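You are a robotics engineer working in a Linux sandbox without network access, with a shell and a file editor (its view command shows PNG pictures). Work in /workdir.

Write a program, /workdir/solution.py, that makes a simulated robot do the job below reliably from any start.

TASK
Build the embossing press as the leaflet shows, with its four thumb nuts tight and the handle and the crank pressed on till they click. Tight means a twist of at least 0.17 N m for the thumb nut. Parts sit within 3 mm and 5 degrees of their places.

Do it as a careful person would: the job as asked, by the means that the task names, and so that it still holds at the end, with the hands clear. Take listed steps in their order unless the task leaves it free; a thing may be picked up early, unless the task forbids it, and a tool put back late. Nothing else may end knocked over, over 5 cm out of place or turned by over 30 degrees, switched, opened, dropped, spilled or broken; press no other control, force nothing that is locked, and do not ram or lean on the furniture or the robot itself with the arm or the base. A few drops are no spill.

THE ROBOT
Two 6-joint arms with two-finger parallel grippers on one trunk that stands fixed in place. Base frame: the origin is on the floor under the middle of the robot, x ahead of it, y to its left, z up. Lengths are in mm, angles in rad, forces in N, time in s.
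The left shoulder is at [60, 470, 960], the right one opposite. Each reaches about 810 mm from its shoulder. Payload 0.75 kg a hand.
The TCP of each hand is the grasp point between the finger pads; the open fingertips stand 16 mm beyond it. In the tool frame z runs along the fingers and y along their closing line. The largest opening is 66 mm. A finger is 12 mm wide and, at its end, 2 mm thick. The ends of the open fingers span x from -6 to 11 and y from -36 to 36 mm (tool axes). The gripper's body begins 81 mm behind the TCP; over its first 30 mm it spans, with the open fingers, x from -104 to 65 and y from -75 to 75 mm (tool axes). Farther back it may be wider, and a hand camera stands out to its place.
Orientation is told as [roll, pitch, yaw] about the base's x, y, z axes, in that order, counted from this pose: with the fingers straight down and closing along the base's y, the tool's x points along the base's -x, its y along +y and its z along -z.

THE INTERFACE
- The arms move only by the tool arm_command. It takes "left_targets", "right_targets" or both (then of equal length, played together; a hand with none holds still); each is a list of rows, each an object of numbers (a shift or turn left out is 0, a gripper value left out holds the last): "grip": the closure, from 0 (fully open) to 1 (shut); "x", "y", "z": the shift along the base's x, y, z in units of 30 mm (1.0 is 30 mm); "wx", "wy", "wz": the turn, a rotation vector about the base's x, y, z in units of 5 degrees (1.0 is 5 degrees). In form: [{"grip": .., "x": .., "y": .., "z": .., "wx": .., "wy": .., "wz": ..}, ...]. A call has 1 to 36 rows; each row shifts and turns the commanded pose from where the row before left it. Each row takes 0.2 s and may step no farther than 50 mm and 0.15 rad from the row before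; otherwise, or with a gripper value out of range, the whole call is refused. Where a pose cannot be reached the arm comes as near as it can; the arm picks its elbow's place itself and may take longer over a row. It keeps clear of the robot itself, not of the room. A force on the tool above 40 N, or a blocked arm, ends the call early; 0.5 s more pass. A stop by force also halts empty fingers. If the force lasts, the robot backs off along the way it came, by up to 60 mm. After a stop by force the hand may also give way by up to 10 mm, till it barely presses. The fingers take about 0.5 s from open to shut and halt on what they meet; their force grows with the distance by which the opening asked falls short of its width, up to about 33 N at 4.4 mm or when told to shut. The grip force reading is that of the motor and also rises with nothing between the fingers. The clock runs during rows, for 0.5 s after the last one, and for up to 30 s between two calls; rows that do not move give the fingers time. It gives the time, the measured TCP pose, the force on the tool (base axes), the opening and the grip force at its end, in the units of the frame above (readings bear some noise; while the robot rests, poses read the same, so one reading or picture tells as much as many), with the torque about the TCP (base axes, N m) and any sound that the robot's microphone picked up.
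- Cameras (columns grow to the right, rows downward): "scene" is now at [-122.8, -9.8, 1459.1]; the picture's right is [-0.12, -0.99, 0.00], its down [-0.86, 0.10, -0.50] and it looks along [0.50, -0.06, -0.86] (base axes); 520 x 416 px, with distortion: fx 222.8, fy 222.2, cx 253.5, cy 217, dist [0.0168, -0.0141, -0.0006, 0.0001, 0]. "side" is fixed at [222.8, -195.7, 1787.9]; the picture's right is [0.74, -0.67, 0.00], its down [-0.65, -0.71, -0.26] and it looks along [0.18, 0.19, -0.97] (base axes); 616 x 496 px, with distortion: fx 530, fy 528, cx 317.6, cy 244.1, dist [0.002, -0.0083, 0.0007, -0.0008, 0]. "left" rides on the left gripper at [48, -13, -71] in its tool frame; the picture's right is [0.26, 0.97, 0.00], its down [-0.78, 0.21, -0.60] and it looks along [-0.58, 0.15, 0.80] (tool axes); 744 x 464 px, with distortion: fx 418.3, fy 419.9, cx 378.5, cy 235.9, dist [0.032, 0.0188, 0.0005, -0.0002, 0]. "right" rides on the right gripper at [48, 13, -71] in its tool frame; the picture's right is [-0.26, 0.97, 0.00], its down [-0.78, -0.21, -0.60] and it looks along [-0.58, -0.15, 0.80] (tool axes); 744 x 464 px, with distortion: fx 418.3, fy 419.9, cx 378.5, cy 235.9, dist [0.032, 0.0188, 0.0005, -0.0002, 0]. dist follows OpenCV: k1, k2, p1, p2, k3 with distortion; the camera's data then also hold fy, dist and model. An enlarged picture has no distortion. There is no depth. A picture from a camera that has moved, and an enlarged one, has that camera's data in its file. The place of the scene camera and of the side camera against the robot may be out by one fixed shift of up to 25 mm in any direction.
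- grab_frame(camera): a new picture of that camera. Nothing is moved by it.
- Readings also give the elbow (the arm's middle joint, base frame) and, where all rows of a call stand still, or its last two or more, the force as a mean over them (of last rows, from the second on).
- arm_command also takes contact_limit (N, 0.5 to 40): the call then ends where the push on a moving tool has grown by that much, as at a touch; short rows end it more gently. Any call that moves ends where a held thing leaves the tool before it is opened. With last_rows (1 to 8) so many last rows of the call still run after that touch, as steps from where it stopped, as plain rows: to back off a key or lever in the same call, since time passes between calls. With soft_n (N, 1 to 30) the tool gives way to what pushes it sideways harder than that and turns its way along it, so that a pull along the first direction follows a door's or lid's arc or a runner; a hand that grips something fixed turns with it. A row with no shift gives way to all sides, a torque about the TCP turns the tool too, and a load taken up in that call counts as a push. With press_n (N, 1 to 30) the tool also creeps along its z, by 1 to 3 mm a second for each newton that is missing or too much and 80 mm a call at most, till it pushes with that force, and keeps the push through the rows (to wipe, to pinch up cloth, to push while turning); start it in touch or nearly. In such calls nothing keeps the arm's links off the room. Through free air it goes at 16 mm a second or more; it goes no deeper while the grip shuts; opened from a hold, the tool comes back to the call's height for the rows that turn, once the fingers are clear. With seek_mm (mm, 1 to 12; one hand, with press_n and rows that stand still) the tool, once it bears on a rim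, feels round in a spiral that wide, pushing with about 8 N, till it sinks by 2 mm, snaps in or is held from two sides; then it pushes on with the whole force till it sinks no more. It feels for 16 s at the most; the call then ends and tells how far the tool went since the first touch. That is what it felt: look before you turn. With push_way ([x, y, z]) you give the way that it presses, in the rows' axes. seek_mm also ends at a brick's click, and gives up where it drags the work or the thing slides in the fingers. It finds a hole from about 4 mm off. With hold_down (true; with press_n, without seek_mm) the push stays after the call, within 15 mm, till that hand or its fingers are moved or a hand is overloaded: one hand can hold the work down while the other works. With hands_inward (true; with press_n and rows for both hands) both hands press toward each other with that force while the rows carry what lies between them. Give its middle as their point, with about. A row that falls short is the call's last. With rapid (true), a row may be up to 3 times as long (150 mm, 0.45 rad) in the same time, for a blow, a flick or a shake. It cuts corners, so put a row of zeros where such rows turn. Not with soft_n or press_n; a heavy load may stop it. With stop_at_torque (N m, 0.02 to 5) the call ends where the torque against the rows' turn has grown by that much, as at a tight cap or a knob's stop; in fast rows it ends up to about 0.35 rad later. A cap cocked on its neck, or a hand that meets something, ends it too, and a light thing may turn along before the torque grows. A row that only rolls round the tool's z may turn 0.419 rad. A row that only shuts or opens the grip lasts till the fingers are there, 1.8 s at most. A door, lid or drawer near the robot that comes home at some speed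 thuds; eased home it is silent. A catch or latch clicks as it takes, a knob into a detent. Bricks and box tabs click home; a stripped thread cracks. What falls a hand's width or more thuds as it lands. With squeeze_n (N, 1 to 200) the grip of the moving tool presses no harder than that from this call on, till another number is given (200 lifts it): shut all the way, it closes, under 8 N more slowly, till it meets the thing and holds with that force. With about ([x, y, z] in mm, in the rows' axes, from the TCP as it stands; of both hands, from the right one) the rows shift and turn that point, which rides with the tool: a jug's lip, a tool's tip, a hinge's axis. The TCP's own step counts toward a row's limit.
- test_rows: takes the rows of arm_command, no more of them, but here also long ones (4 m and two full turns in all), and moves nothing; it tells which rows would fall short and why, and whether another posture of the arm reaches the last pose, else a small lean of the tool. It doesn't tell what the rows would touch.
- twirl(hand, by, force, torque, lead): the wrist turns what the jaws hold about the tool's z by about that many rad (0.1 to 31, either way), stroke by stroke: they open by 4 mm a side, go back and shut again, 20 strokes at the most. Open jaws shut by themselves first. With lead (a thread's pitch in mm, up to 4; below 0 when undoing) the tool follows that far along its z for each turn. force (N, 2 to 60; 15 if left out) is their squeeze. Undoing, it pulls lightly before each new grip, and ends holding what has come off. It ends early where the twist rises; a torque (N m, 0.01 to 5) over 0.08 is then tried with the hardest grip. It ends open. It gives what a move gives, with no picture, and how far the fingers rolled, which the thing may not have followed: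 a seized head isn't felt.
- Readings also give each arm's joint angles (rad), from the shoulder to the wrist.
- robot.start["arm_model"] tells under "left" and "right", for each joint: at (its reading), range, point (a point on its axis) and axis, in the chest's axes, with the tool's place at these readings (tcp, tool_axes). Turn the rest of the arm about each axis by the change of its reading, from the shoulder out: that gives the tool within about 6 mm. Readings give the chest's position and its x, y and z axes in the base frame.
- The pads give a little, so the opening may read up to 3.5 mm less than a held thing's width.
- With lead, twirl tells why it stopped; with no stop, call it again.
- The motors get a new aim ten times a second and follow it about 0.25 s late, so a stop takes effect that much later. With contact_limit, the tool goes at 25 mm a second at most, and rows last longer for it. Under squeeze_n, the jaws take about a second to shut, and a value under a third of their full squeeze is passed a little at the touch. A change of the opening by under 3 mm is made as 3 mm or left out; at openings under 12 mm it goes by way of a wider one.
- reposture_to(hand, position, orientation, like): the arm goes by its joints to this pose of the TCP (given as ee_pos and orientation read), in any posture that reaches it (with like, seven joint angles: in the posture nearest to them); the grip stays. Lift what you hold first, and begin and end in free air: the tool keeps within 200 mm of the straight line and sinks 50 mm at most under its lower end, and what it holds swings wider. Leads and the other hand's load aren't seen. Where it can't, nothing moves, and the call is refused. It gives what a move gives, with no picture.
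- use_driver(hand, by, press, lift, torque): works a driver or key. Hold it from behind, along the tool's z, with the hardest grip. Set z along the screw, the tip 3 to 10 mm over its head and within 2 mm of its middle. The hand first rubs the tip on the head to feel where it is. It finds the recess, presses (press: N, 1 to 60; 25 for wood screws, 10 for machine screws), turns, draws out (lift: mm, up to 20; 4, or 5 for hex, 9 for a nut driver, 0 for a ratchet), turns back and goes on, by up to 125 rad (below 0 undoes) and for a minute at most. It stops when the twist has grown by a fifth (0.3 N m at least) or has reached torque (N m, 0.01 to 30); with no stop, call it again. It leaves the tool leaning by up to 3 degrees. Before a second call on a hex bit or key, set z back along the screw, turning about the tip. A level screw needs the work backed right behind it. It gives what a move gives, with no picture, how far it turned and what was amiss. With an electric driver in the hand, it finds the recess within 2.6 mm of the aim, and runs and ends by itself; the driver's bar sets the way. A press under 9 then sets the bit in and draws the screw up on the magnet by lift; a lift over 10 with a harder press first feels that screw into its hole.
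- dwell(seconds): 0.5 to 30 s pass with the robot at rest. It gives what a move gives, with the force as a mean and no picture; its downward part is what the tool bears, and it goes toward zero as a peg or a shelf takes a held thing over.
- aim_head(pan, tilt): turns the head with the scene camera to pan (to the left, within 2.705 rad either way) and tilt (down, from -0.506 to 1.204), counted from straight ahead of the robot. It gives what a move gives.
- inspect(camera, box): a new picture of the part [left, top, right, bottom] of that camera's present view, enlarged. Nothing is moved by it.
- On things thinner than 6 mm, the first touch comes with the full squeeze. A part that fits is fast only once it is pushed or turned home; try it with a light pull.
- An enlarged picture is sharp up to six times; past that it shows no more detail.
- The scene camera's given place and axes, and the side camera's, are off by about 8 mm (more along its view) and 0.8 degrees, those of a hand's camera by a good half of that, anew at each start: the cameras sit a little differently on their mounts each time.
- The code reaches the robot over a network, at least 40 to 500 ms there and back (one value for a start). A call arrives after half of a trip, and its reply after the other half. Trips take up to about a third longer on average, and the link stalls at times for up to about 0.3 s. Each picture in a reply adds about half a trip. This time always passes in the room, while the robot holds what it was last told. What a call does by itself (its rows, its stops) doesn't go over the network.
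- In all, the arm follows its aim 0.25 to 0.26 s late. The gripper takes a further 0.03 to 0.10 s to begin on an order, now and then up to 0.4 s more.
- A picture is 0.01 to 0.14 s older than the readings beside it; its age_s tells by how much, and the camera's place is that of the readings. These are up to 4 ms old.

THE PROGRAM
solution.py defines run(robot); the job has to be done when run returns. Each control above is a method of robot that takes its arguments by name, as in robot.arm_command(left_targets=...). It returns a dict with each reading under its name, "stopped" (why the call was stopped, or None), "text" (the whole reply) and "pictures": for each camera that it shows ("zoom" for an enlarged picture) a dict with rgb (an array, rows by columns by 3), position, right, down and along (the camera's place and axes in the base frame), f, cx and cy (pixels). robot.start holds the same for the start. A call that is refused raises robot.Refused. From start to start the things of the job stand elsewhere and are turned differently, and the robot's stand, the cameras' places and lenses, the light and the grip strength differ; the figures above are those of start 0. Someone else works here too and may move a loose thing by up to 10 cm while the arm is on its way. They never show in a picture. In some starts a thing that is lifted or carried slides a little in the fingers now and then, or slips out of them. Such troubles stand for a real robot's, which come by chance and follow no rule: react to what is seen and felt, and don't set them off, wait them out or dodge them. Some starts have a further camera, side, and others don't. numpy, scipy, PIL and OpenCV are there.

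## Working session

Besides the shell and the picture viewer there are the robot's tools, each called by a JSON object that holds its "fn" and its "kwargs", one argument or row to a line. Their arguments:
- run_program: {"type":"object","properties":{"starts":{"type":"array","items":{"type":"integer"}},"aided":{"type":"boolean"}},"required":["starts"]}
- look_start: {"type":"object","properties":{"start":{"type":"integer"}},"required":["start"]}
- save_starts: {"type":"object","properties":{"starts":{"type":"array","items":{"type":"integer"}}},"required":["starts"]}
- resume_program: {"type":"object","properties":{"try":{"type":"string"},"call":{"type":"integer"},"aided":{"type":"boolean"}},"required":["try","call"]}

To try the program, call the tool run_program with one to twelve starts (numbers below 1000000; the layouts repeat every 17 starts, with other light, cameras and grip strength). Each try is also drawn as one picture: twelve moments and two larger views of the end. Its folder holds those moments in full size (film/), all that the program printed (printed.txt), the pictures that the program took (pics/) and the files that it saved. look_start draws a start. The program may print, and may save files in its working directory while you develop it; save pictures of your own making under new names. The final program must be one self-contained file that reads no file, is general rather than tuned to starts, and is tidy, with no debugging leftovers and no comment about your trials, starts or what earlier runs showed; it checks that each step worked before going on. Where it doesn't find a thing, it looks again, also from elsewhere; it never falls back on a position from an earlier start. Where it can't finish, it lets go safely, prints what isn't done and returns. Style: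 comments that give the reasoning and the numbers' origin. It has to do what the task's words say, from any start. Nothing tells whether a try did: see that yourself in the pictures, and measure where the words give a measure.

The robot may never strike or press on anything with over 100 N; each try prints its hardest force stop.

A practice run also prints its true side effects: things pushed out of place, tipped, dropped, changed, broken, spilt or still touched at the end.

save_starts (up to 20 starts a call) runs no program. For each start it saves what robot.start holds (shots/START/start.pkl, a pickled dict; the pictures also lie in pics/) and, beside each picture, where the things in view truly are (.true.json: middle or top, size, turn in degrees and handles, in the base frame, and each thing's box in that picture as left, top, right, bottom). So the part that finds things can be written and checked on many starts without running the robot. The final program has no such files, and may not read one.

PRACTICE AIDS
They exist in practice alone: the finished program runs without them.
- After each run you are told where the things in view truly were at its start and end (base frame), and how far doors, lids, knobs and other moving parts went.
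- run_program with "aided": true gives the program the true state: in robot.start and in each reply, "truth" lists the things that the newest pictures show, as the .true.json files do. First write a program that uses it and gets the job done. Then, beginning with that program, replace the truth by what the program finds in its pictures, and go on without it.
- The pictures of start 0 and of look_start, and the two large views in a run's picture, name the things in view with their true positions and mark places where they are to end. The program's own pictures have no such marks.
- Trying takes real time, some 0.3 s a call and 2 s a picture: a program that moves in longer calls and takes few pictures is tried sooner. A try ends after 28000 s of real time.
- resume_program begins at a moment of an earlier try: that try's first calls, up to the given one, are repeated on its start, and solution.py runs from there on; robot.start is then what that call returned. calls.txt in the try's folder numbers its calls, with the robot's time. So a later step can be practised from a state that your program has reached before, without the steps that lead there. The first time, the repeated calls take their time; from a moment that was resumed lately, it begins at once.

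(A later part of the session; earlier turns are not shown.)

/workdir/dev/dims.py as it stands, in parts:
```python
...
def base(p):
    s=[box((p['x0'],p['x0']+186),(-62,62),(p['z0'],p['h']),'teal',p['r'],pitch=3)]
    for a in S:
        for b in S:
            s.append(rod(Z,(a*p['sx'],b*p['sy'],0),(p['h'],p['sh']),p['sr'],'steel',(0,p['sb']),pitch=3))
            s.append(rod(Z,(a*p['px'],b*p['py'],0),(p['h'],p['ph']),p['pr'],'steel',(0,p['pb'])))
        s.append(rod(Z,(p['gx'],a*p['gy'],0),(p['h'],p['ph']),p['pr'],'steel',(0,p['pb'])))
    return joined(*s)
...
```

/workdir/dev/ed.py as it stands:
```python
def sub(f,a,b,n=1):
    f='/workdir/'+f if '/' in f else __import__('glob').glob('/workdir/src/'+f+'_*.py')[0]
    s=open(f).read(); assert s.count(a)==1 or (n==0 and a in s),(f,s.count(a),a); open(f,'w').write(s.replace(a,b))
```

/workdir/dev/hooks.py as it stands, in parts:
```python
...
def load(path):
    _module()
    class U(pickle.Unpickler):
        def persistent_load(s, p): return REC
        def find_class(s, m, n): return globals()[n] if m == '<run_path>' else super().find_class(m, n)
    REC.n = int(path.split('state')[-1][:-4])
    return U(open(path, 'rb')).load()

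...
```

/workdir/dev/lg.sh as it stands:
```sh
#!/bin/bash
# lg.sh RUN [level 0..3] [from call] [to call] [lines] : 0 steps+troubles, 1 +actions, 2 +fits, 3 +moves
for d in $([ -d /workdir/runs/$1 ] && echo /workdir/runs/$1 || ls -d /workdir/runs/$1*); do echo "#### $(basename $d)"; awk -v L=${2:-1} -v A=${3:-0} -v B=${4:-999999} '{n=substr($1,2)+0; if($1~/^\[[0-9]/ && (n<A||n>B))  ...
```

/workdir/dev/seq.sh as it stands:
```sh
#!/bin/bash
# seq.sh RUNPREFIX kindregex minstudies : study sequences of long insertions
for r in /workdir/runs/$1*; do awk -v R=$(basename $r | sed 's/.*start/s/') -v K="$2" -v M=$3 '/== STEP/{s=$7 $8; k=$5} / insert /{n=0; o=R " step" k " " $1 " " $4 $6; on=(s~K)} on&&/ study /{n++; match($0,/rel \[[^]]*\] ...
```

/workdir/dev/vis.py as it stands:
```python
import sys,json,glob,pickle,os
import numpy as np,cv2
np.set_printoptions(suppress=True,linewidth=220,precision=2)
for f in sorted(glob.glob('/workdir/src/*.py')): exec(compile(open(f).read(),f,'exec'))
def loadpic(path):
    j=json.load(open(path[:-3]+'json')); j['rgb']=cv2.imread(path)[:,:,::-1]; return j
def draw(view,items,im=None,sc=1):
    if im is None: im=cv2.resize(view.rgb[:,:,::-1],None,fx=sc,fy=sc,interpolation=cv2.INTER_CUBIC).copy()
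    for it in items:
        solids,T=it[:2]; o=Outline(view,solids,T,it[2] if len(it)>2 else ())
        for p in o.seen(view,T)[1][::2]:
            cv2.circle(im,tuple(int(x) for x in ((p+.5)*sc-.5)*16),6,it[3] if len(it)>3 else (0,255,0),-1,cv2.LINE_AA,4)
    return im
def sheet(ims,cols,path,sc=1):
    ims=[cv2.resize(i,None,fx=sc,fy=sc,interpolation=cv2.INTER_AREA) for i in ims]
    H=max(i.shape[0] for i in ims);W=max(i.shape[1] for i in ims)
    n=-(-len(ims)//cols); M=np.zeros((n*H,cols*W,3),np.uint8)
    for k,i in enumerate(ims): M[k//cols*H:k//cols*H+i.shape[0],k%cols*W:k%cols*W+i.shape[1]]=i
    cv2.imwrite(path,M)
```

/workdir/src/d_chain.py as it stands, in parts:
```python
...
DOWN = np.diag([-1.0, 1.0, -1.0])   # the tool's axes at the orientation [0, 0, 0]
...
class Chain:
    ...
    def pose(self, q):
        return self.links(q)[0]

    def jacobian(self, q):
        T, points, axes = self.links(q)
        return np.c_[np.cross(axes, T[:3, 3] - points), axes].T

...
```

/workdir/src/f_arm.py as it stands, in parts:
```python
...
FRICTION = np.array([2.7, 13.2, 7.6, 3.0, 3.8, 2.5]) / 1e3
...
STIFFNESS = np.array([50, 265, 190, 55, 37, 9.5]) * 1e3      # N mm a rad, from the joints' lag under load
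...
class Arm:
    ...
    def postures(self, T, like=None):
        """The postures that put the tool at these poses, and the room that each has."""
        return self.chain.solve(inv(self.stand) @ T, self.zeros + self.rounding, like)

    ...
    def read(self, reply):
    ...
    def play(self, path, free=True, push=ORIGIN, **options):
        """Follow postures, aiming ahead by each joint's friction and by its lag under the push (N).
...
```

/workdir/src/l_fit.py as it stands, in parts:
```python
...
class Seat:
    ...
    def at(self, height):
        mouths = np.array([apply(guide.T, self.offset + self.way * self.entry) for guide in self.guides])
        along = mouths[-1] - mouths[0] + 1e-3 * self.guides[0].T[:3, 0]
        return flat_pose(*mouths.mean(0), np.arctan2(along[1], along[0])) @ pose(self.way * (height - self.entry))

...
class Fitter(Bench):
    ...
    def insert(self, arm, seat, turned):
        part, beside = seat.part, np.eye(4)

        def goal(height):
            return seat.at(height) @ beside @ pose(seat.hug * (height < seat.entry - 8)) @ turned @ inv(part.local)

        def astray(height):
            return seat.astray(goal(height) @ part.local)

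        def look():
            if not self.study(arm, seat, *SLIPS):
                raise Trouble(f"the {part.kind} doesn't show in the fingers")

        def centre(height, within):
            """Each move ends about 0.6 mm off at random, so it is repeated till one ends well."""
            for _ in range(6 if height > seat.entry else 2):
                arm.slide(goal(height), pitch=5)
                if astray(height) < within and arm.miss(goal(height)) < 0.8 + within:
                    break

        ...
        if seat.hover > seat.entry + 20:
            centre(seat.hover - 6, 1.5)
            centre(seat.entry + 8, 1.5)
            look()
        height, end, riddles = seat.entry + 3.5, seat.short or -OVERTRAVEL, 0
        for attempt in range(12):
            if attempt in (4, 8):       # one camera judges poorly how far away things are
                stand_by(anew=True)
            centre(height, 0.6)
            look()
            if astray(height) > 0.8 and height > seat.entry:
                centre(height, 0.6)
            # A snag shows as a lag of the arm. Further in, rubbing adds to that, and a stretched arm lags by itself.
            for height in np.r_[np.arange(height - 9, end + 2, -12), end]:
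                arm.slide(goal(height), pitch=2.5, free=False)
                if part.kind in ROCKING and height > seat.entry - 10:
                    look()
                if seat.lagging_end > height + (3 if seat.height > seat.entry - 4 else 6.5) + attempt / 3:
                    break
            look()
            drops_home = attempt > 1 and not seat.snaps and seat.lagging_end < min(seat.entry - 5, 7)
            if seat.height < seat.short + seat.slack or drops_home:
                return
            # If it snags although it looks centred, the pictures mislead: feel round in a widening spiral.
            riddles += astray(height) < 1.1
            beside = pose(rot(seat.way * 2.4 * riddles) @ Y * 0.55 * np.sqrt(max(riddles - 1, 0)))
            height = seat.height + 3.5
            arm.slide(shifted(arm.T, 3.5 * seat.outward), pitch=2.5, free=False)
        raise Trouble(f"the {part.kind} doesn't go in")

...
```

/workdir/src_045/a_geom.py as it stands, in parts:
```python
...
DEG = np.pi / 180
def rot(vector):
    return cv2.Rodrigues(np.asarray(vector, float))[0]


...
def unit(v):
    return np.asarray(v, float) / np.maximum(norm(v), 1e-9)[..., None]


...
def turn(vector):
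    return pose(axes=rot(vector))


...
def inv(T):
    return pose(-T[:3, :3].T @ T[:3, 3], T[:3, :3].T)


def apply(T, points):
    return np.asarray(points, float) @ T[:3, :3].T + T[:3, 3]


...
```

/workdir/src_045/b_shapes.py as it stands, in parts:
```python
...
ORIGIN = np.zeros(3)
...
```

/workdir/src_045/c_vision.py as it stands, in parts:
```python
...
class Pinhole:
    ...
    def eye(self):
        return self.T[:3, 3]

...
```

```bash
cd /workdir && cat /tmp/ld.py; ls runs/045_start3/*.pkl | head -20; dev/lg.sh 045_start3 3 150 185 60 | cut -c1-200; dev/seq.sh 045 'block|pad' 6 300 | cut -c1-320 | head -14
```

```text
import os,sys,glob
os.chdir('/tmp')
exec(open('/workdir/dev/vis.py').read()); exec(open('/workdir/dev/hooks.py').read())
class B: start={}; Refused=Exception
Rec(B)
runs/045_start3/state1080.pkl
runs/045_start3/state1196.pkl
runs/045_start3/state1240.pkl
runs/045_start3/state1282.pkl
runs/045_start3/state1327.pkl
runs/045_start3/state136.pkl
runs/045_start3/state1370.pkl
runs/045_start3/state22.pkl
runs/045_start3/state250.pkl
runs/045_start3/state280.pkl
runs/045_start3/state328.pkl
runs/045_start3/state36.pkl
runs/045_start3/state367.pkl
runs/045_start3/state411.pkl
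runs/045_start3/state452.pkl
runs/045_start3/state486.pkl
runs/045_start3/state519.pkl
runs/045_start3/state54.pkl
runs/045_start3/state554.pkl
runs/045_start3/state586.pkl
#### 045_start3
[151 303s] fit r base q 0.81 n 327 d [-0.4 0.3 0.3 0.1 -0.2 -0.1]
[151 303s] fit l base q 0.84 n 201 d [2.2 -0.2 -0.6 0.1 0.1 0.3]
[151 303s] fit r frame q 0.90 n 314 d [1 0.4 1.6 0.1 0.5 0.5]
[151 303s] fit l frame q 0.89 n 136 d [-0.2 0 -0.1 -0.1 0 0]
[151 303s] study True rel [1 -1.9 106.5] h 106.5 tilt 0.4 yaw 0.1 F[-1 0 -0] w15.4
[152 305s] mv l 2 free [-0 0.2 0.2 0 -0.1 0.1] F[0 0 0] w15.4 tw -0.01
[154 305s] fit r base q 0.79 n 301 d [-0.3 -0.2 -0.2 -0.1 -0.1 -0]
[154 305s] fit l base q 0.82 n 206 d [0.2 0.5 0.2 0.1 0 0.1]
[154 305s] fit r frame q 0.89 n 312 d [0.6 0.3 0.6 0 0.2 0.1]
[154 305s] fit l frame q 0.87 n 136 d [-0.3 -0.1 -0.2 -0 -0.1 0]
[154 305s] study True rel [-0.2 0.2 98.1] h 98.1 tilt 0.0 yaw 0.2 F[0 0 0] w15.4
[155 308s] mv l 4 [0.3 -0.9 4 -0.1 -0.1 0.2] F[-0 0 10] w15.4 tw 0.02
[157 308s] fit r base q 0.81 n 276 d [-0 -0 -0.1 -0 -0 0]
[157 308s] fit l base q 0.85 n 204 d [0.3 -0 0.4 -0 -0 -0]
[157 308s] fit r frame q 0.90 n 311 d [0.6 0.2 0.5 0 0.1 0]
[157 308s] fit l frame q 0.87 n 136 d [-0.2 -0.1 -0.2 -0 -0.1 -0]
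[157 308s] study True rel [0.4 0.7 92.7] h 92.7 tilt 0.1 yaw 0.3 F[-0 0 10] w15.4
[158 311s] mv l 2 [0.5 -0.4 0.4 0.1 0.1 0] F[1 -1 -3] w15.4 tw 0.00
[159 312s] mv l 1 free [0.1 -0.4 -1.9 0 0 -0] F[5 -6 -2] w15.4 tw 0.02
[160 313s] mv l 1 free [-1.3 0.7 -1 0.4 0.5 -0] F[-1 -0 -4] w15.4 tw 0.01
[161 314s] mv l 1 free [0.2 -0.5 -1 -0 0.1 -0.1] F[4 -6 -1] w15.4 tw -0.00
[162 315s] mv l 1 free [-0.5 0 -0.8 -0.1 0 -0.1] F[4 -6 -1] w15.4 tw 0.00
[163 316s] mv l 1 free [0.1 -0.5 1 -0.1 -0 0.2] F[-3 4 -2] w15.4 tw -0.01
[164 317s] mv l 1 free [0.5 -0.2 1 -0 -0.1 0.2] F[-0 1 -1] w15.4 tw -0.00
[166 317s] fit r base q 0.80 n 297 d [-0.1 -0 -0 -0 -0 0]
[166 317s] fit l base q 0.85 n 206 d [0.1 0.3 0.3 0 0 -0.1]
[166 317s] fit r frame q 0.90 n 312 d [0.4 0.2 0.4 -0 0.1 -0]
[166 317s] fit l frame q 0.87 n 136 d [-0.2 -0.1 -0.2 -0 -0.1 -0]
[166 317s] study True rel [-0 0.9 97.3] h 97.3 tilt 0.2 yaw 0.1 F[-0 1 -1] w15.4
[167 319s] mv l 1 free [-0.4 -0.4 -0.3 -0.2 0.1 -0.3] F[3 -3 -1] w15.4 tw 0.03
[168 320s] mv l 1 free [0 0.2 -0.2 0 -0.1 -0] F[-1 2 -2] w15.4 tw 0.02
[169 322s] mv l 4 [0.2 -0.4 1.6 -0.2 -0.2 0.1] F[-0 -0 2] w15.4 tw -0.02
[170 324s] mv l 6 [0.3 -0.5 1.8 -0.2 -0.1 0.1] F[-0 -0 1] w15.4 tw 0.05
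[171 326s] mv l 6 [0.4 -0.5 9.2 -0.5 -0.3 0.1] F[-1 3 15] w15.4 tw 0.05
[173 326s] fit r base q 0.78 n 225 d [0.2 -0 0.2 0 -0.1 -0]
[173 326s] fit l base q 0.82 n 183 d [0.1 -0 0.5 -0 -0 -0.1]
[173 326s] fit r frame q 0.91 n 307 d [0.5 0.5 0.1 0.3 0.3 0]
[173 326s] fit l frame q 0.87 n 135 d [-0.3 -0 -0.2 -0 -0.2 -0]
[173 326s] study True rel [0.3 0.8 72.4] h 72.4 tilt 0.3 yaw 0.2 F[-1 3 15] w15.4
[174 328s] mv l 2 [0.1 -0.1 -0.6 0.2 0.1 0.1] F[0 1 -5] w15.4 tw -0.01
[175 329s] mv l 1 free [0.1 0.7 -0.7 0 0 0.2] F[4 -6 -1] w15.4 tw 0.00
[176 330s] mv l 1 free [0.7 -0 2.5 0 0 -0.1] F[-3 5 -4] w15.4 tw 0.06
[178 330s] fit r base q 0.79 n 233 d [0 0.2 0.2 0 -0 0]
[178 330s] fit l base q 0.84 n 186 d [0.1 -0 0.5 -0 -0 -0]
[178 330s] fit r frame q 0.92 n 309 d [0.5 0.2 0.2 0.1 0.1 0]
[178 330s] fit l frame q 0.86 n 134 d [-0.3 -0.1 -0.2 -0 -0.1 -0]
[178 330s] study True rel [0.1 0.6 78.2] h 78.2 tilt 0.1 yaw -0.1 F[-3 5 -4] w15.4
[179 333s] mv l 5 [0.7 -0.1 5.4 0 0.1 0.3] F[-2 3 11] w15.4 tw 0.03
[181 333s] fit r base q 0.79 n 226 d [-0 -0.2 -0 -0 -0 0]
[181 333s] fit l base q 0.83 n 184 d [0.2 0.3 0.2 0 -0 -0]
[181 333s] fit r frame q 0.92 n 307 d [0.5 0.2 0.2 -0 0 -0]
[181 333s] fit l frame q 0.87 n 135 d [-0.2 -0.1 -0.2 -0 -0.1 -0]
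[181 333s] study True rel [0.3 0.7 72.4] h 72.4 tilt 0.0 yaw 0.2 F[-2 3 11] w15.4
[182 336s] mv l 2 [-0.1 0.1 -1.2 0.1 0.1 -0.1] F[1 -1 -4] w15.4 tw -0.01
[183 337s] mv l 1 free [-0.1 -0.5 -0.7 -0 0 -0] F[2 -3 -2] w15.4 tw 0.04
[184 338s] mv l 1 free [-0.1 -0.5 -0.7 -0 0 -0] F[3 -4 -2] w15.4 tw 0.04
s0 step9 [527 left24 .0,.1,.0|49 .1,-.1,.1|41 1.0,1.0,-.2|38 -.7,.8,.0|41 .3,.6,.1|0
s1 step5 [530 left38 -.6,1.0,-.3|77 -.1,-1.0,.9|69 .6,.4,-.0|65 -.0,.3,-.0|66 .1,.5,.2|43 .3,-.5,.1|47 -.4,.3,.0|42 .5,.4,.0|44 .1,.4,.3|43 -.3,-.7,.1|46 .5,-.3,.1|41 .4,.4,.2|46 .2,.4,.2|41 -.7,-.5,.0|44 -.7,.4,.2|42 .5,-.6,-.0|45 .5,.4,.5|44 .4,.0 !
s1 step5 [650 left37 .3,1.1,-.2|76 -.4,.1,-.2|70 -.6,.4,.2|65 .4,.4,-.1|69 -.2,.3,.1|65 .2,1.4,-.0|69 1.1,1.4,.1|67 .8,1.2,-.3|75 1.5,1.9,.1|67 1.7,.5,-.3|69 .7,1.6,-.1|67 .4,.2,.1|71 .9,1.6,.0|67 .2,-.4,-.1|69 -.6,1.2,.4|68 .4,.4,.1|71 -.1,.0,.0|67 -.6,-.2, !
s13 step5 [211 left14 -.4,-1.5,.0|75 .2,1.4,.1|69 .7,.3,.0|65 .6,.0,-.2|67 1.0,.6,-.1|2
s13 step9 [403 left22 -.1,-1.3,-.0|45 1.2,.4,-.0|43 .4,.3,.1|4 -.0,-.6,-.0|4 .8,.3,.1|4 .1,.3,-.0|7 .6,.4,.1|4 .1,.3,-.1|6 .1,.3,-.1|4 .5,-.5,.2|8 .8,.4,.0|4 -.2,-.5,-.0|10 .3,.4,.1|4 .1,-.6,.1|7 .6,.4,-.0|4 .4,-.5,.0|8 .8,.4,.1|4 .0,.3,.3|10 .7,0 !
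s13 step9 [520 left23 -1.0,-.6,-.0|47 -.1,-.5,.1|42 .7,.4,.0|37 .3,.3,.0|39 .7,.4,.1|36 1.0,-.2,-.0|40 .7,.4,-.3|37 -.6,.0,.0|37 .8,.4,.1|4 .6,.1,.2|12 .8,.4,.2|4 -.1,.1,.1|8 -.2,.4,-.1|4 .1,-.3,-.1|8 -.1,.4,.0|4 .4,.4,.1|8 .7,.4,.2|4 .1,.4,.2|8 . !
s13 step9 [642 left23 .0,.9,.1|50 .2,.0,-.0|42 .8,.4,.1|4 .6,-.3,.1|7 .4,.4,.1|4 .6,.4,.2|11 .5,.4,.2|4 -.3,-.6,.1|4 .6,.5,.1|4 .5,.2,-.1|7 .3,.4,.1|4 .4,.3,-.2|8 -.2,.4,-.3|4 -.1,-.3,-.1|7 .7,.4,.2|4 -.3,-.4,.1|8 .3,.5,.1|4 .5,-.2,-.2|9 .6,.4, !
s13 step9 [754 left23 .5,-1.0,-.3|48 -.2,-.5,.0|44 .6,.5,.1|4 -.2,.4,-.0|8 .1,.4,-.1|4 .7,.1,.1|7 .6,.4,.2|4 .4,.3,-.3|7 .7,.4,-.1|4 .2,-.2,-.4|4 .4,.4,-.0|4 -.3,-.6,.1|6 .7,.5,-.1|4 -.2,.1,.1|6 .2,.5,-.1|4 -.2,-.3,-.0|9 .9,.4,.1|4 .2,-.4,.1|6 .5 !
s13 step9 [864 left23 .5,1.2,.3|49 -.7,-.1,.2|44 .9,.5,.1|4 .6,.4,.1|9 .8,.5,.1|4 .5,-.4,-.2|7 .7,.4,.2|4 .5,.4,.0|6 -.1,.4,-.1|4 -.4,-.5,.1|5 -.3,-.1,.1|4 .6,.5,.1|12 -.0,.5,-.0|4 -.2,-.0,.1|7 .9,.5,.0|4 -.2,.2,-.3|10 -.1,.5,-.0|4 -.2,.4,.3|9 -. !
s2 step8 [328 left7 -.4,-1.0,.2|46 .1,-1.7,-.0|42 .6,.6,-.1|8 .7,.5,.0|13 .6,.7,-.1|8 .1,.3,-.1|11 .3,.7,-.3|0
s2 step12 [505 left16 -.4,.2,-.0|20 .7,-1.5,-.1|11 -.6,-.5,.3|7 -.3,-.9,-.3|12 -.0,-.4,-.2|4
s4 step8 [445 left16 -.1,1.1,-.1|46 -.3,.5,-.1|42 .1,.5,-.0|8 .4,-.1,.2|10 .3,.4,.1|8 .3,-.6,-.0|9 .5,.4,.1|8 .4,.2,-.3|12 .5,.4,.1|8 .5,.3,.2|10 .2,.5,.1|8 .2,-.6,.2|12 .3,.4,.1|8 .4,-.4,-.1|10 .4,.4,.0|8 .1,-.6,-.0|12 .0,.4,.2|8 -.3,-.7,.2|10 -0
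s4 step9 [573 left30 -.3,.3,-.1|50 -.1,.3,-.1|41 .6,.5,-.2|37 -.4,.4,-.0|40 .6,.6,.0|38 .3,.1,-.1|41 .6,.2,-.0|3 -.7,-.9,-.0|4 .5,.3,.3|0
s4 step11 [677 left15 -1.1,.5,-.1|21 -.6,.9,.1|15 .4,.4,.1|8 -.1,.2,-.1|12 .0,.4,-.2|3
```

```bash
cd /workdir && cat > /tmp/c.py <<'E'
exec(open('/tmp/ld.py').read())
j=load('/workdir/runs/045_start3/state136.pkl')
j=j[0] if isinstance(j,tuple) else j
print(type(j))
job=j if hasattr(j,'arms') else j['job']
a=job.arms[0]
for z in (110,160):
  T=job.base.T@pose((-66,26,z),DOWN)
  for yaw in (90,270):
    q,room=a.postures(T@turn(Z*yaw*DEG))
    J=a.chain.jacobian(q); C=J[:3]@np.diag(1/STIFFNESS)@J[:3].T
    print(room.round(2),T[:3,3].round(),C[:,2].round(2), (J[3:]@np.diag(1/STIFFNESS)@J[:3].T[:,2]*57.3).round(3), 'fric',(J[:3]*FRICTION).T.round(1).tolist())
E
python /tmp/c.py; cat dev/hooks.py
```

```text
<class '__main__.Job'>
0.33 [403.  25. 850.] [ 0.4 -0.5  1.6] [-0.2 -0.1  0. ] fric [[-1.2, -0.9, -0.0], [-0.9, 1.1, -7.4], [-1.2, 1.5, -2.2], [-0.5, -0.4, 0.0], [-0.5, 0.6, 0.0], [0.0, -0.0, -0.0]]
0.35 [403.  25. 850.] [ 0.4 -0.5  1.6] [-0.2 -0.1  0. ] fric [[-1.2, -0.9, -0.0], [-0.9, 1.1, -7.4], [-1.2, 1.5, -2.2], [-0.5, -0.4, 0.0], [-0.5, 0.6, 0.0], [-0.0, 0.0, 0.0]]
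0.33 [403.  25. 900.] [ 0.3 -0.4  1.6] [-0.2 -0.1  0. ] fric [[-1.2, -0.9, -0.0], [-0.5, 0.6, -7.4], [-1.0, 1.3, -2.3], [-0.5, -0.4, 0.0], [-0.5, 0.6, 0.0], [0.0, -0.0, -0.0]]
0.38 [403.  25. 900.] [ 0.3 -0.4  1.6] [-0.2 -0.1  0. ] fric [[-1.2, -0.9, -0.0], [-0.5, 0.6, -7.4], [-1.0, 1.3, -2.3], [-0.5, -0.4, 0.0], [-0.5, 0.6, 0.0], [-0.0, 0.0, 0.0]]
# ---- dev only: recording, overlays
import pickle, time, os, traceback
np.set_printoptions(suppress=True, linewidth=200, precision=1)
_LOG = open('log.txt', 'w', buffering=1)
class Rec:
    def __init__(s, r):
        s._r = r; s.start = r.start; s.Refused = r.Refused; s.n = 0; s.t = 0; s.truth = r.start.get('truth'); s.pics = 0
        global REC; REC = s
    def __getattr__(s, name):
        if name.startswith('__'): raise AttributeError(name)
        def f(**k):
            out = getattr(s._r, name)(**k); s.n += 1; s.t = out.get('t', s.t); s.truth = out.get('truth') or s.truth
            s.pics += name in ('inspect', 'grab_frame')
            extra = [l for l in out['text'].split('\n') if not l.startswith(('t:', 'left_', 'right_', 'left joints allow', 'right joints allow', 'chest', 'head', 'stops so')) and l != getattr(s.__class__, 'hard', 0)]
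            Rec.hard = next((l for l in extra if l.startswith('hardest')), getattr(Rec, 'hard', 0))
            if name not in ('inspect', 'grab_frame') and (extra or out['stopped']): log('   !', name, out['stopped'], ' | '.join(extra)[:400])
            return out
        return f
    def __getstate__(s): return {}
def log(*a): print('[%d %.0fs]' % (REC.n, REC.t), *a, file=_LOG)
def sd(step): return step / [1, 1, 1, DEG, DEG, DEG]
def overlay(view, items, name):
    im = cv2.LUT(view.rgb[:, :, ::-1].copy(), (255 * (np.arange(256) / 255) ** .75).astype(np.uint8))
    for solids, T, scr, col in items:
        o = Outline(view, solids, T, scr, most=500)
        if len(o.points):
            for p in o.seen(view, T)[1]: cv2.circle(im, tuple(int(x) for x in p * 16), 10, col, -1, cv2.LINE_AA, 4)
    cv2.putText(im, name, (3, 16), 0, .6, (0, 0, 0), 3); cv2.putText(im, name, (3, 16), 0, .6, (0, 255, 255), 1)
    os.makedirs('o', exist_ok=True); cv2.imwrite('o/' + name.replace(' ', '_') + '.jpg', im)
_fit = Sight.fit
def _fit2(self, view, thing, *a, **k):
    t0 = time.process_time(); f = _fit(self, view, thing, *a, **k); t1 = time.process_time() - t0
    d = np.sqrt(np.diag(self.belief.doubt(thing, view.camera)))
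    if not len(f.hits): return f
    log('   fit', view.camera.kind[0], thing.kind, 'q %.2f n %d' % (f.quality, len(f.hits)), 'd', sd(step_between(thing.T, f.T)), 'sd', sd(d), '%.1fs' % t1)
    if not (thing.kind in ('base', 'frame', 'bridge') and f.quality > .75): overlay(view, [(thing.solids, f.T, self.screens(view, thing), (0, 255, 0) if f.quality > .5 else (0, 0, 255))], '%04d%s %s%s' % (REC.n, view.camera.kind[0], thing.kind, self.parts.index(thing) if thing in self.parts else ''))
    return f
Sight.fit = _fit2
NAMES = {'press base': ('base', (-9, 0, 55)), 'side frame': ('frame', (0, 0, 36.5)), 'bronze bearing block': ('block', (0, 0, 14)), 'pressure pad': ('pad', (0, 0, 5)),
         'plain steel roller': ('steel roller', (5.5, 0, 0)), 'ribbed brass roller': ('brass roller', (-4, 0, 0)), 'feed plate': ('feed plate', (0, 0, 20.5)),
         'gear guard': ('guard', (0, 0, 38)), 'top bridge': ('bridge', (0, 0, 4)), 'thumb nut': ('nut', (0, 0, 7))}
def true_pose(t):
    kind, c = NAMES[t['name']]
    return kind, flat_pose(*t['centre'], (t['yaw'] - 90 * ('roller' in kind)) * DEG) @ pose(-np.array(c))
import sys, types
def _module():
    m = types.ModuleType(__name__); m.__dict__.update(globals()); sys.modules[__name__] = m
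def save(S, tag=''):
    _module()
    class P(pickle.Pickler):
        def persistent_id(s, o): return 'robot' if isinstance(o, Rec) else None
    with open('state%d.pkl' % REC.n, 'wb') as f: P(f).dump(S)
    log('SAVED', tag)
def load(path):
    _module()
    class U(pickle.Unpickler):
        def persistent_load(s, p): return REC
        def find_class(s, m, n): return globals()[n] if m == '<run_path>' else super().find_class(m, n)
    REC.n = int(path.split('state')[-1][:-4])
    return U(open(path, 'rb')).load()

def _wrap(cls, name, before=None, after=None):
    old = getattr(cls, name)
    def new(self, *a, **k):
        if before: before(self, *a, **k)
        r = old(self, *a, **k)
        if after: after(self, r, *a, **k)
        return r
    new.__name__ = name; setattr(cls, name, new)
def pid(S, p): return '%s%d' % (p.kind, S.parts.index(p))
def fr(arm): return 'F%s w%.1f' % (arm.force.round(0), arm.opening)
_wrap(Hands, 'close_on', lambda s, arm, part, g, sw=0: log(' take', pid(s, part), arm.name, 'lean %.0f' % (lean_of(part.T @ g.T) / DEG), 'sw', sw, 'at', part.middle, 'room %.1f' % hand_room(s.obstacles(part), part.T @ g.T, g.width + 9)),
      lambda s, r, arm, part, g, sw=0: log('  shut', 'want %.1f' % g.width, fr(arm), 'miss', sd(step_between(part.T @ g.T, arm.T))))
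_wrap(Hands, 'put_down', lambda s, arm, T: log(' put_down', arm.name, T[:3, 3]))
_wrap(Hands, 'set_aside', lambda s, arm: log(' set_aside', arm.name))
_wrap(Hands, 'take', None, lambda s, r, arm, part, g, sw: setattr(arm, 'l0', part.local))
_wrap(Hands, 'let_go', lambda s, arm: log('  let_go', arm.name, fr(arm)))
_wrap(Fitter, 'insert', lambda s, arm, seat, t: log(' insert', arm.name, 'lean %.0f' % (lean_of(seat.at(0) @ t @ inv(seat.part.local)) / DEG)))
def _st(s, r, arm, seat, *m):
    d = apply(inv(seat.at(0)), seat.part.T[:3, 3])
    log('  study', r, 'rel', d.round(2), 'h %.1f tilt %.1f yaw %.1f' % (seat.height, seat.tilt / DEG, wrap(yaw_of(inv(seat.at(0)) @ seat.part.T), np.pi) / DEG), fr(arm),
        *(['SLID', sd(step_between(arm.l0, arm.held.local))] if arm.held and hasattr(arm, 'l0') and np.abs(sd(step_between(arm.l0, arm.held.local))).max() > 2.5 else []))
_wrap(Fitter, 'study', None, _st)
_wrap(Mover, 'refind', lambda s, p: log(' refind', pid(s, p), p.middle), lambda s, r, p: log('  found', p.middle, 'up', p.T[2, :3]))
_wrap(Mover, 'route', None, lambda s, r, arm, g, o: r[0] > 3 and log('  LACK %.0f' % r[0], arm.name))
def _tv(s, r, arm, goal, opening=None):
    d = arm.postures(goal)[0] - arm.q
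    if np.abs(d).max() > 0.04: log('  OFF', arm.name, 'q', arm.q / DEG, 'd', d / DEG, fr(arm))
_wrap(Mover, 'travel', None, _tv)
_wrap(Job, 'stroke', None, lambda s, r, seat: log(' stroke', r[0].name, 'lean %.0f span %.0f' % (lean_of(r[1][0]) / DEG, len(r[1]) * 7.5)))
_wrap(Job, 'press', lambda s, arm, part, face, g, f: log(' press', part.kind, arm.name, 'lean %.0f' % (lean_of(part.T @ face @ g.T) / DEG)))
_wrap(Bench, 'drag', lambda s, arm, g, st: log(' drag', st[:, -1].round(2)), lambda s, r, *a: log('  base', s.base.T[:2, 3], '%.0f' % (yaw_of(s.base.T) / DEG)))
def _pl(arm, r, path, free=True, push=ORIGIN, **o):
    log('     mv', arm.name[0], len(path), 'free' * bool(free), push if norm(push) else '', sd(step_between(arm.pose_at(path[-1]), arm.T)), fr(arm), 'tw %.2f' % arm.twist)
_wrap(Arm, 'play', None, _pl)
_wrap(Survey, 'search', None, lambda s, r, view, kind, *a, **k: r and log('   search', kind, ['%.2f@%s' % (f[0], f[1][:2, 3].round(0)) for f in r]))
_wrap(Mover, 'survey', None, lambda s, r: log(' lost', [p.kind for p in s.parts if p.lost], 'base', s.base.T[:3, 3], '%.0f' % (yaw_of(s.base.T) / DEG)))
RESUME = STOP = None; MAXSET = 4; SKIP = ()
class Stop(Exception): pass
def _persist(self, step, *a):
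    k = self.count; self.count += 1
    seat = a[0] if a and isinstance(a[0], Seat) else None
    if k < self.done:
        if seat: seat.part = self.seated[k]
        return
    if STOP is not None and k >= STOP: save(self, k); raise Stop()
    if k in SKIP: return
    log('== STEP', k, step.__name__, seat and seat.kind, 'cpu %.0f' % time.process_time()); save(self, k)
    for self.setbacks in range(MAXSET + 1):
        try:
            step(*a); break
        except Trouble as e:
            log('!! TROUBLE', e, '@', '>'.join('%s' % f.name for f in traceback.extract_tb(e.__traceback__)[1:] if f.name != 'new'))
            if self.setbacks == MAXSET: raise
            save(self, 'trouble')
        self.recover()
    self.done = k + 1; self.seated[k] = seat and seat.part
Fitter.persist = _persist
def run(robot):
    robot = Rec(robot); job = None
    try:
        if RESUME:
            job = load(RESUME); Mover.survey = lambda s: None; job.recover()
        else:
            job = Job(robot); job.done, job.seated = 0, {}
        job.count = 0
        try:
            for doing in job.steps(): pass
            log('== DONE cpu %.0f' % time.process_time()); print('built')
        except Trouble as e: log('== FAILED', e); print('FAILED', doing, e)
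        save(job, 'end'); job.finish()
    except Stop: pass
    except Exception: log(traceback.format_exc()); print('CRASH')
```

```bash
cd /workdir && cat > /tmp/e.py <<'E'
exec(open('/workdir/dev/ed.py').read())
sub('l','''        part, beside = seat.part, np.eye(4)

        def goal(height):
            return seat.at(height) @ beside @ pose(seat.hug * (height < seat.entry - 8)) @ turned @ inv(part.local)
''','''        part, beside = seat.part, ORIGIN
        # Rubbing bends the arm away from its shoulder. That wedges a part on its guides' far side, and frees it on the near one.
        near = unit(apply(inv(seat.at(0)), arm.chain.shoulder) * (1, 1, 0)) * seat.way[2]

        def goal(height, sway=ORIGIN):
            lead = (seat.hug + 1.2 * near) * (height < seat.entry - 8)
            return seat.at(height) @ pose(beside + lead + sway) @ turned @ inv(part.local)

        def wiggle(top, bottom):
            """Go down criss-cross through the middle, so that the part slips off an edge that it stands on."""
            tools = [goal(height, rot(seat.way * 2.7 * (row // 2)) @ Y * 1.5) for row, height in enumerate(np.linspace(top, bottom, 18))]
            arm.play(arm.postures(np.array([*tools, goal(bottom)]), arm.q)[0], free=False)
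''')
sub('l','''                centre(height, 0.6)
            # A snag shows''','''                centre(height, 0.6)
            if attempt % 2:
                wiggle(height - 2, height - 8)
            # A snag shows''')
sub('l','beside = pose(rot(seat.way * 2.4 * riddles) @ Y * 0.55 * np.sqrt(max(riddles - 1, 0)))','beside = rot(seat.way * 2.4 * riddles) @ Y * 0.55 * np.sqrt(max(riddles - 1, 0))')
E
python /tmp/e.py; grep -n "^def " src/a_geom.py; cat src/i_plan.py
```

```text
19:def rot(vector):
23:def rotvec(matrix):
27:def norm(v):
31:def unit(v):
35:def wrap(angle, period=2 * np.pi):
39:def pose(position=(0, 0, 0), axes=None):
47:def flat_pose(x, y, z, yaw=0.0):
51:def turn(vector):
55:def yaw_of(T):
59:def inv(T):
63:def apply(T, points):
67:def shifted(T, shift):
71:def stepped(T, step):
75:def step_between(A, B):
79:def skew(v):
83:def spread(xy, z, tilt, yaw):
88:def in_axes(R, cov):
123:def line_samples(a, b, n1, n2, radius, pitch):
128:def ring_samples(centre, axis, radius, is_hole, pitch):
137:def box(xs, ys, zs, colour, rounding=0.2, holes=(), pitch=2.0):
155:def rod(axis, through, span, radius, colour, bevel=(0, 0), bore=0, pitch=2.0):
173:def hull(corners, colour, pitch=1.5):
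186:def depth_in(solids, points):
194:def hidden(solids, points, eye, owners=None, margin=-0.15):
218:def joined(*solids):
230:def placed(solids, T):


# ----------------------------------------------------------------------------------------------
# Moving about without touching anything, and finding places to look from.
# ----------------------------------------------------------------------------------------------

# The robot's own deck, its shoulders with the upper arms over them, and the wall on the right.
ROOM = [box((-200, 185), (-700, 700), (500, 835), "black", pitch=60),
        *[rod(Z, (60, side * 470, 0), (750, 1200), 65, "black", pitch=20) for side in SIDES],
        box((-200, 1000), (-900, -625), (500, 1600), "white", pitch=60)]
# A hand as a few balls (middle and radius), which is enough to keep the two arms apart.
HAND_BALLS = np.array([(3, 0, -10, 38), (0, 0, -55, 60), (0, 45, -100, 50), (0, -45, -100, 50), (-70, 0, -110, 55),
                       (45, 0, -90, 45), (0, 0, -160, 55)], float)
NUDGED, SHOVED = spread(0.4, 0.02, 0.02, 0.25), spread(3, 0.05, 0.05, 2.5)     # of a thing that stands level
NOWHERE = -1e4 * Z      # where a missing part is kept, out of everything's way


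def cloud(solids, every=1):
    """Balls (middle and radius) along the solids' edges and the rods' axes."""
    clouds = [solid.edges[::every, [0, 1, 2, 12]] for solid in solids]
    for solid, dots in zip(solids, clouds):
        if len(dots) and dots[-1, 3] > 3:       # so that they don't bulge out of a rod's ends
            dots[:, 3] = np.clip(depth_in([solid], dots[:, :3]), 0, dots[:, 3])
    return np.concatenate(clouds)


def gap(solids, T, points):
    """The least distance (negative: overlap) between solids at pose T and a cloud, up to 25 mm."""
    local, least = apply(inv(T), points[:, :3]), 25.0
    for solid in solids:
        near = ((local > solid.corners.min(0) - 40) & (local < solid.corners.max(0) + 40)).all(1)
        if near.any():
            least = min(least, (-depth_in([solid], local[near]) - points[near, 3]).min())
    return least


class Obstacles:
    def __init__(self, solids):
        self.solids, self.points = solids, cloud(solids, 2)
        self.lows, self.highs = (np.array([end(s.corners, 0) for s in solids]) for end in (np.min, np.max))

    def clearance(self, movers, T):
        """How near the movers, given in the axes of T, come to these solids or the table."""
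        points = cloud(movers, 2)
        points[:, :3] = apply(T, points[:, :3])
        low, high = points[:, :3].min(0) - 40, points[:, :3].max(0) + 40
        near = itertools.compress(self.solids, ((self.highs > low) & (self.lows < high)).all(1))
        return min(apply(T, corners_of(movers))[:, 2].min() - TABLE, gap(near, np.eye(4), points),
                   gap(movers, T, self.points[((self.points[:, :3] > low) & (self.points[:, :3] < high)).all(1)]))


def balls(arm, q):
    T, joints, _ = arm.chain.links(q + arm.zeros)
    limbs = np.r_[np.linspace(joints[1], joints[2], 5), np.linspace(joints[2], joints[4], 7)]
    return np.r_[np.c_[apply(T, HAND_BALLS[:, :3]), HAND_BALLS[:, 3]], np.c_[limbs, np.full(len(limbs), 55)]]


def apart(first, second):
    return (norm(first[:, None, :3] - second[:, :3]) - first[:, None, 3] - second[:, 3]).min()


def backed(T, distance):
    return T @ pose(-Z * distance)


def lean_of(T):
    return np.arccos(np.clip(-T[..., 2, 2], -1, 1))


def inward(arm, T):
    return unit((arm.chain.shoulder - apply(T, arm.chain.wrist_in_tool)) * (1, 1, 0))


def within_reach(arm, T):
    """The pose, moved toward the shoulder or away from it as far as is needed to reach it."""
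    poses = np.array([shifted(T, inward(arm, T) * d) for d in sorted(range(-100, 200, 10), key=abs)])
    return poses[np.argmax(arm.postures(poses)[1] > 0.02)]


def strain(q, room):
    """A cost for postures in which fine moves are poor: near an end, with the forearm rolled over or the wrist bent back."""
    cramped = 10 * np.maximum(0.3 - room, 0) + 40 * np.maximum(0.15 - room, 0)
    return np.where(room > 0.025, cramped + 2 * np.maximum(np.abs(q[..., 3]) - 1.6, 0) + 2 * (q[..., 4] < 0), np.inf)


def sweep(arm, start, end):
    """Postures that go by the joints from one posture to another, at some 170 mm a second."""
    far = norm(arm.chain.pose(end)[:3, 3] - arm.chain.pose(start)[:3, 3])
    return list(np.linspace(start, end, int(max(far / 35, np.abs(end - start).max() / 0.13)) + 2))


class Mover(Survey):
    vouched = None      # the part that has just been found again

    def obstacles(self, *but):
        return Obstacles([s for part in self.parts if part not in (self.table, *but) for s in part.body] + ROOM)

    def route(self, arm, goal, opening):
        """The clearest way to the goal, and by how many mm it lacks room: direct if that is free,
        else rising first and coming down at the end, else also drawing in toward the shoulder."""
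        movers = fingers(opening) + PALM + (placed(arm.held.solids, arm.held.local) if arm.held else [])
        obstacles, others = self.obstacles(arm.held), balls(arm.other, arm.other.q)

        def room(q):
            return min(obstacles.clearance(movers, arm.pose_at(q)), apart(balls(arm, q), others))

        last = arm.postures(goal)[0]
        ends = [(arm.T[:3, 3], room(arm.q) - 1.5), (goal[:3, 3], room(last) - 1.5)]
        low, high = sorted((arm.T[2, 3], goal[2, 3]))
        best = (np.inf, None)

        def way_out(q, height, pull):
            T, path = arm.pose_at(q), [q]
            over = within_reach(arm, shifted(T, Z * (height - T[2, 3]))) if T[2, 3] < height else T
            inner = within_reach(arm, shifted(over, pull * inward(arm, over)))
            for start, end in ((T, over), (over, inner)):       # through a straight wrist, only the joints' way leads
                if norm(start[:3, 3] - end[:3, 3]) > 1 and arm.reaches(end, 0):
                    path += arm.line(path[-1], end, pitch=22) or sweep(arm, path[-1], arm.postures(end)[0])
            return path

        for pull, height in itertools.product((0, 120, 240), (low, high + 25, high + 70, high + 120, high + 190)):
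            up, down = way_out(arm.q, height, pull), way_out(last, height, pull)
            path, lack = up[1:-1] + sweep(arm, up[-1], down[-1]) + down[::-1], 0
            # A moving arm trails and cuts corners, so it wants 18 mm of room except near the two ends.
            for q in path:
                place = arm.pose_at(q)[:3, 3]
                lack = max(lack, min(18, *(slack + 0.15 * norm(place - end) for end, slack in ends)) - room(q))
                if lack >= best[0]:
                    break
            else:
                best = (lack, path)
            if lack == 0:
                break
        return best

    def travel(self, arm, goal, opening=None):
        """Bring the tool to a pose through free air; the other arm makes way if need be."""
        if not arm.reaches(goal, 0.0):
            raise NoWay(f"the {arm.name} arm doesn't reach")
        other, widest = arm.other, max(arm.opening, opening or 0)
        if apart(balls(arm, arm.postures(goal)[0]), balls(other, other.q)) < 15:
            self.park(other)
        lack, path = self.route(arm, goal, widest)
        if lack > 6 and not other.busy and self.base is not None:
            arm.busy, was_busy = True, arm.busy
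            with suppress(NoWay):
                self.park(other)
            arm.busy = was_busy
            lack, path = self.route(arm, goal, widest)
        if lack > 13:
            raise NoWay(f"the {arm.name} arm has no free way")
        arm.follow(path, opening)
        if not arm.aligned:
            arm.align()

    def park(self, arm):
        """Beside the head camera's view of the table, and high above all that is on it."""
        goal = pose((315, arm.side * 400, 1080), DOWN)
        if arm.busy:
            raise NoWay("the arms are in each other's way")
        if arm.miss(goal) > 20:
            self.travel(arm, goal)

    def eye_poses(self, arm, point):
        """Tool poses all round from which the hand's camera looks at the point between its open fingers."""
        rolls = np.array([turn(Z * roll * DEG) @ turn(-X * 0.15) @ inv(arm.camera.local) for roll in range(0, 360, 15)])
        for distance, elevation, azimuth in itertools.product((260, 320, 400), (22, 34, 48), range(0, 360, 15)):
            along = rot(Z * azimuth * DEG) @ rot(Y * elevation * DEG) @ X
            right = unit(np.cross(along, Z))
            poses = pose(point - distance * along, np.c_[right, np.cross(along, right), along]) @ rolls
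            costs = strain(*arm.postures(poses)) + 2 * lean_of(poses)
            if costs.min() < 2.6:
                yield poses[costs.argmin()]

    def watch(self, arm, point, things, facing, shun, anew):
        """Put the hand's camera where it sees most of the things, along the facing direction and across the
        other hand's line of sight (anew: also across its own), and clear of the other arm's coming postures."""
        other, camera = arm.other, arm.camera
        obstacles, hand = self.obstacles(), fingers(WIDEST) + PALM
        others = np.concatenate([balls(other, q) for q in (other.q, *shun)])
        scored = []
        for T in self.eye_poses(arm, point):
            q = arm.postures(T)[0]
            if T[2, 3] < TABLE + 60 or apart(balls(arm, q), others) < 30 or obstacles.clearance(hand, T) < 20:
                continue
            lens = Pinhole(T @ camera.local, camera.f, camera.centre, camera.size)
            sight = unit(point - lens.eye)
            score = (0.6 * abs(sight @ facing) - 0.5 * abs(sight @ unit(point - other.camera.T[:3, 3])) + 0.4 * sight[2]
                     - 3 * anew * (sight @ unit(point - camera.T[:3, 3])) ** 2
                     - 0.04 * np.abs(q - arm.q).max() - norm(point - lens.eye) / 600)
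            scored.append((score, T, lens))
        working = other.pose_at(shun[0])
        blinds = placed(fingers(other.opening) + PALM, working)
        screens = [blinds + [s for part in self.parts if part is not thing and part.kind not in GROUND for s in part.body]
                   for thing in things]
        things = [Thing(t.kind, working @ t.local) if t.holder is other else t for t in things]

        def worth(score, _, lens):
            shares = [len(Outline(lens, t.solids, t.T, near_sight(lens, s, t.corners), 10 ** 6).points) / len(cloud(t.solids))
                      for t, s in zip(things, screens)]
            return score + 2.5 * np.mean(np.sqrt(shares))

        for _, goal, _ in sorted(sorted(scored, key=lambda s: -s[0])[:30], key=lambda s: -worth(*s)):
            with suppress(NoWay):
                return self.travel(arm, goal, WIDEST)
        raise NoWay(f"the {arm.name} hand finds no place to look from")

    def look_down(self, arm, point, distance, roll=0.0, lean=0.0):
        """Put the hand's camera over the point, the hand leaning no more than its reach asks."""
        outward = point - arm.chain.shoulder
        obstacles = self.obstacles()
        for angle in np.arange(lean, 1.2, 0.1):
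            T = pose(axes=rot(Z * np.arctan2(outward[1], outward[0])) @ rot(-Y * angle) @ DOWN @ rot(Z * roll))
            T = shifted(T, point - apply(T @ arm.camera.local, distance * unit((0, -0.15, 1))))
            if arm.reaches(T, 0.15) and obstacles.clearance(fingers(WIDEST) + PALM, T) > 20:
                return self.travel(arm, T, WIDEST)
        raise NoWay(f"the {arm.name} hand finds no place to look from")

    def tiles(self):
        """The workplace in three overlapping pictures of about 1 mm a pixel."""
        return [self.head.look(np.array([(500, y + side * 285, TABLE) for side in SIDES])) for y in (270, -50, -370)]

    def survey(self):
        """Calibrate the hands' cameras, and find everything with the head's."""
        for arm in self.arms:       # the fingers' outlines against the bright wall tell where the camera sits
            arm.align()
            self.travel(arm, pose((520, arm.side * 330, 1180), rot(-1.1 * Y) @ DOWN))
            for opening in (WIDEST, 20):
                arm.grip(opening)
                arm.fingers.solids = fingers(arm.opening)
                self.see([arm.camera.look()], arm.fingers)
            arm.grip(WIDEST)
            self.park(arm)
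        self.robot.aim_head(pan=0.0, tilt=0.9)
        picture = self.robot.grab_frame(camera="scene")["pictures"]["scene"]
        self.head = self.belief.add(Camera(self.robot, "scene", picture, camera_pose(picture)), spread(14, 16, 0.6, 0.6))
        tiles, wide = self.tiles(), self.head.look(np.r_[WORKPLACE, WORKPLACE[2:] + Z * 300])
        for views in (tiles[1:2], tiles, [wide]):
            self.take_stock(views, {"base": 1})
        if not self.parts:
            raise Trouble("the base isn't in sight")
        self.base = self.parts[0]
        self.furniture(tiles, wide)
        for views, rests in ((tiles[::2], 1), (tiles, 5)):
            self.take_stock(views, KIT, rests)
        for kind, count in KIT.items():     # what is hidden now is looked for when its turn comes
            for _ in range(count - len(self.of_kind(kind))):
                self.new_part(kind, shifted(self.trays[0].T, NOWHERE)).lost = True

    def calibrate(self):
        """Views of the base from several postures tell the joints' zero errors."""
        self.find_lost("base")
        for arm in self.arms:
            for roll, lean in ((0, 0), (1.2, 0.3), (-1.2, 0)):
                self.look_down(arm, apply(self.base.T, Z * 30), 290, roll, lean)
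                self.check_base(arm)
            self.park(arm)

    def check_base(self, arm, *moves):
        if not self.see([arm.camera.look()], self.base, *moves):
            self.lose(self.base)

    def lose(self, part):
        part.lost = True
        raise Trouble(f"the {part.kind} isn't where it should be")

    def refind(self, part):
        """Look for a part that isn't where it was thought to be: round that place, then all over
        the table, then with the hands' cameras behind the press and the trays' tall parts."""
        for arm in self.arms:
            self.park(arm)
        was = np.r_[part.middle[:2], TABLE + 20]
        if not (part.middle[2] > TABLE and self.glance(self.head, part, NUDGED)):
            self.belief.put(part, pose(was + NOWHERE), np.eye(6))
            found = next((f for views in self.searching_views(was) for f in self.best_found(views, part.kind, 1, 5, part)), None)
            if found is None:
                raise Trouble(f"the {part.kind} is nowhere to be seen")
            self.adopt(part, *found)
        part.lost, self.vouched = False, part

    def searching_views(self, place):
        yield [self.head.look(place[None], 130)]
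        yield self.tiles()
        behind = [apply(tray_.T, (70, side * 70, 20)) for tray_ in self.trays for side in SIDES]
        for point in (place, np.r_[self.base.T[:2, 3] + (110, 0), TABLE], *behind):
            arm = min(self.arms, key=lambda a: norm(a.chain.shoulder - point) + 1000 * (a.held is not None))
            with suppress(Trouble):
                self.look_down(arm, point, 360)
                yield [arm.camera.look()]

    def find_lost(self, kind):
        for part in self.parts:
            if part.lost and part.kind in ("base", kind):
                self.refind(part)
```

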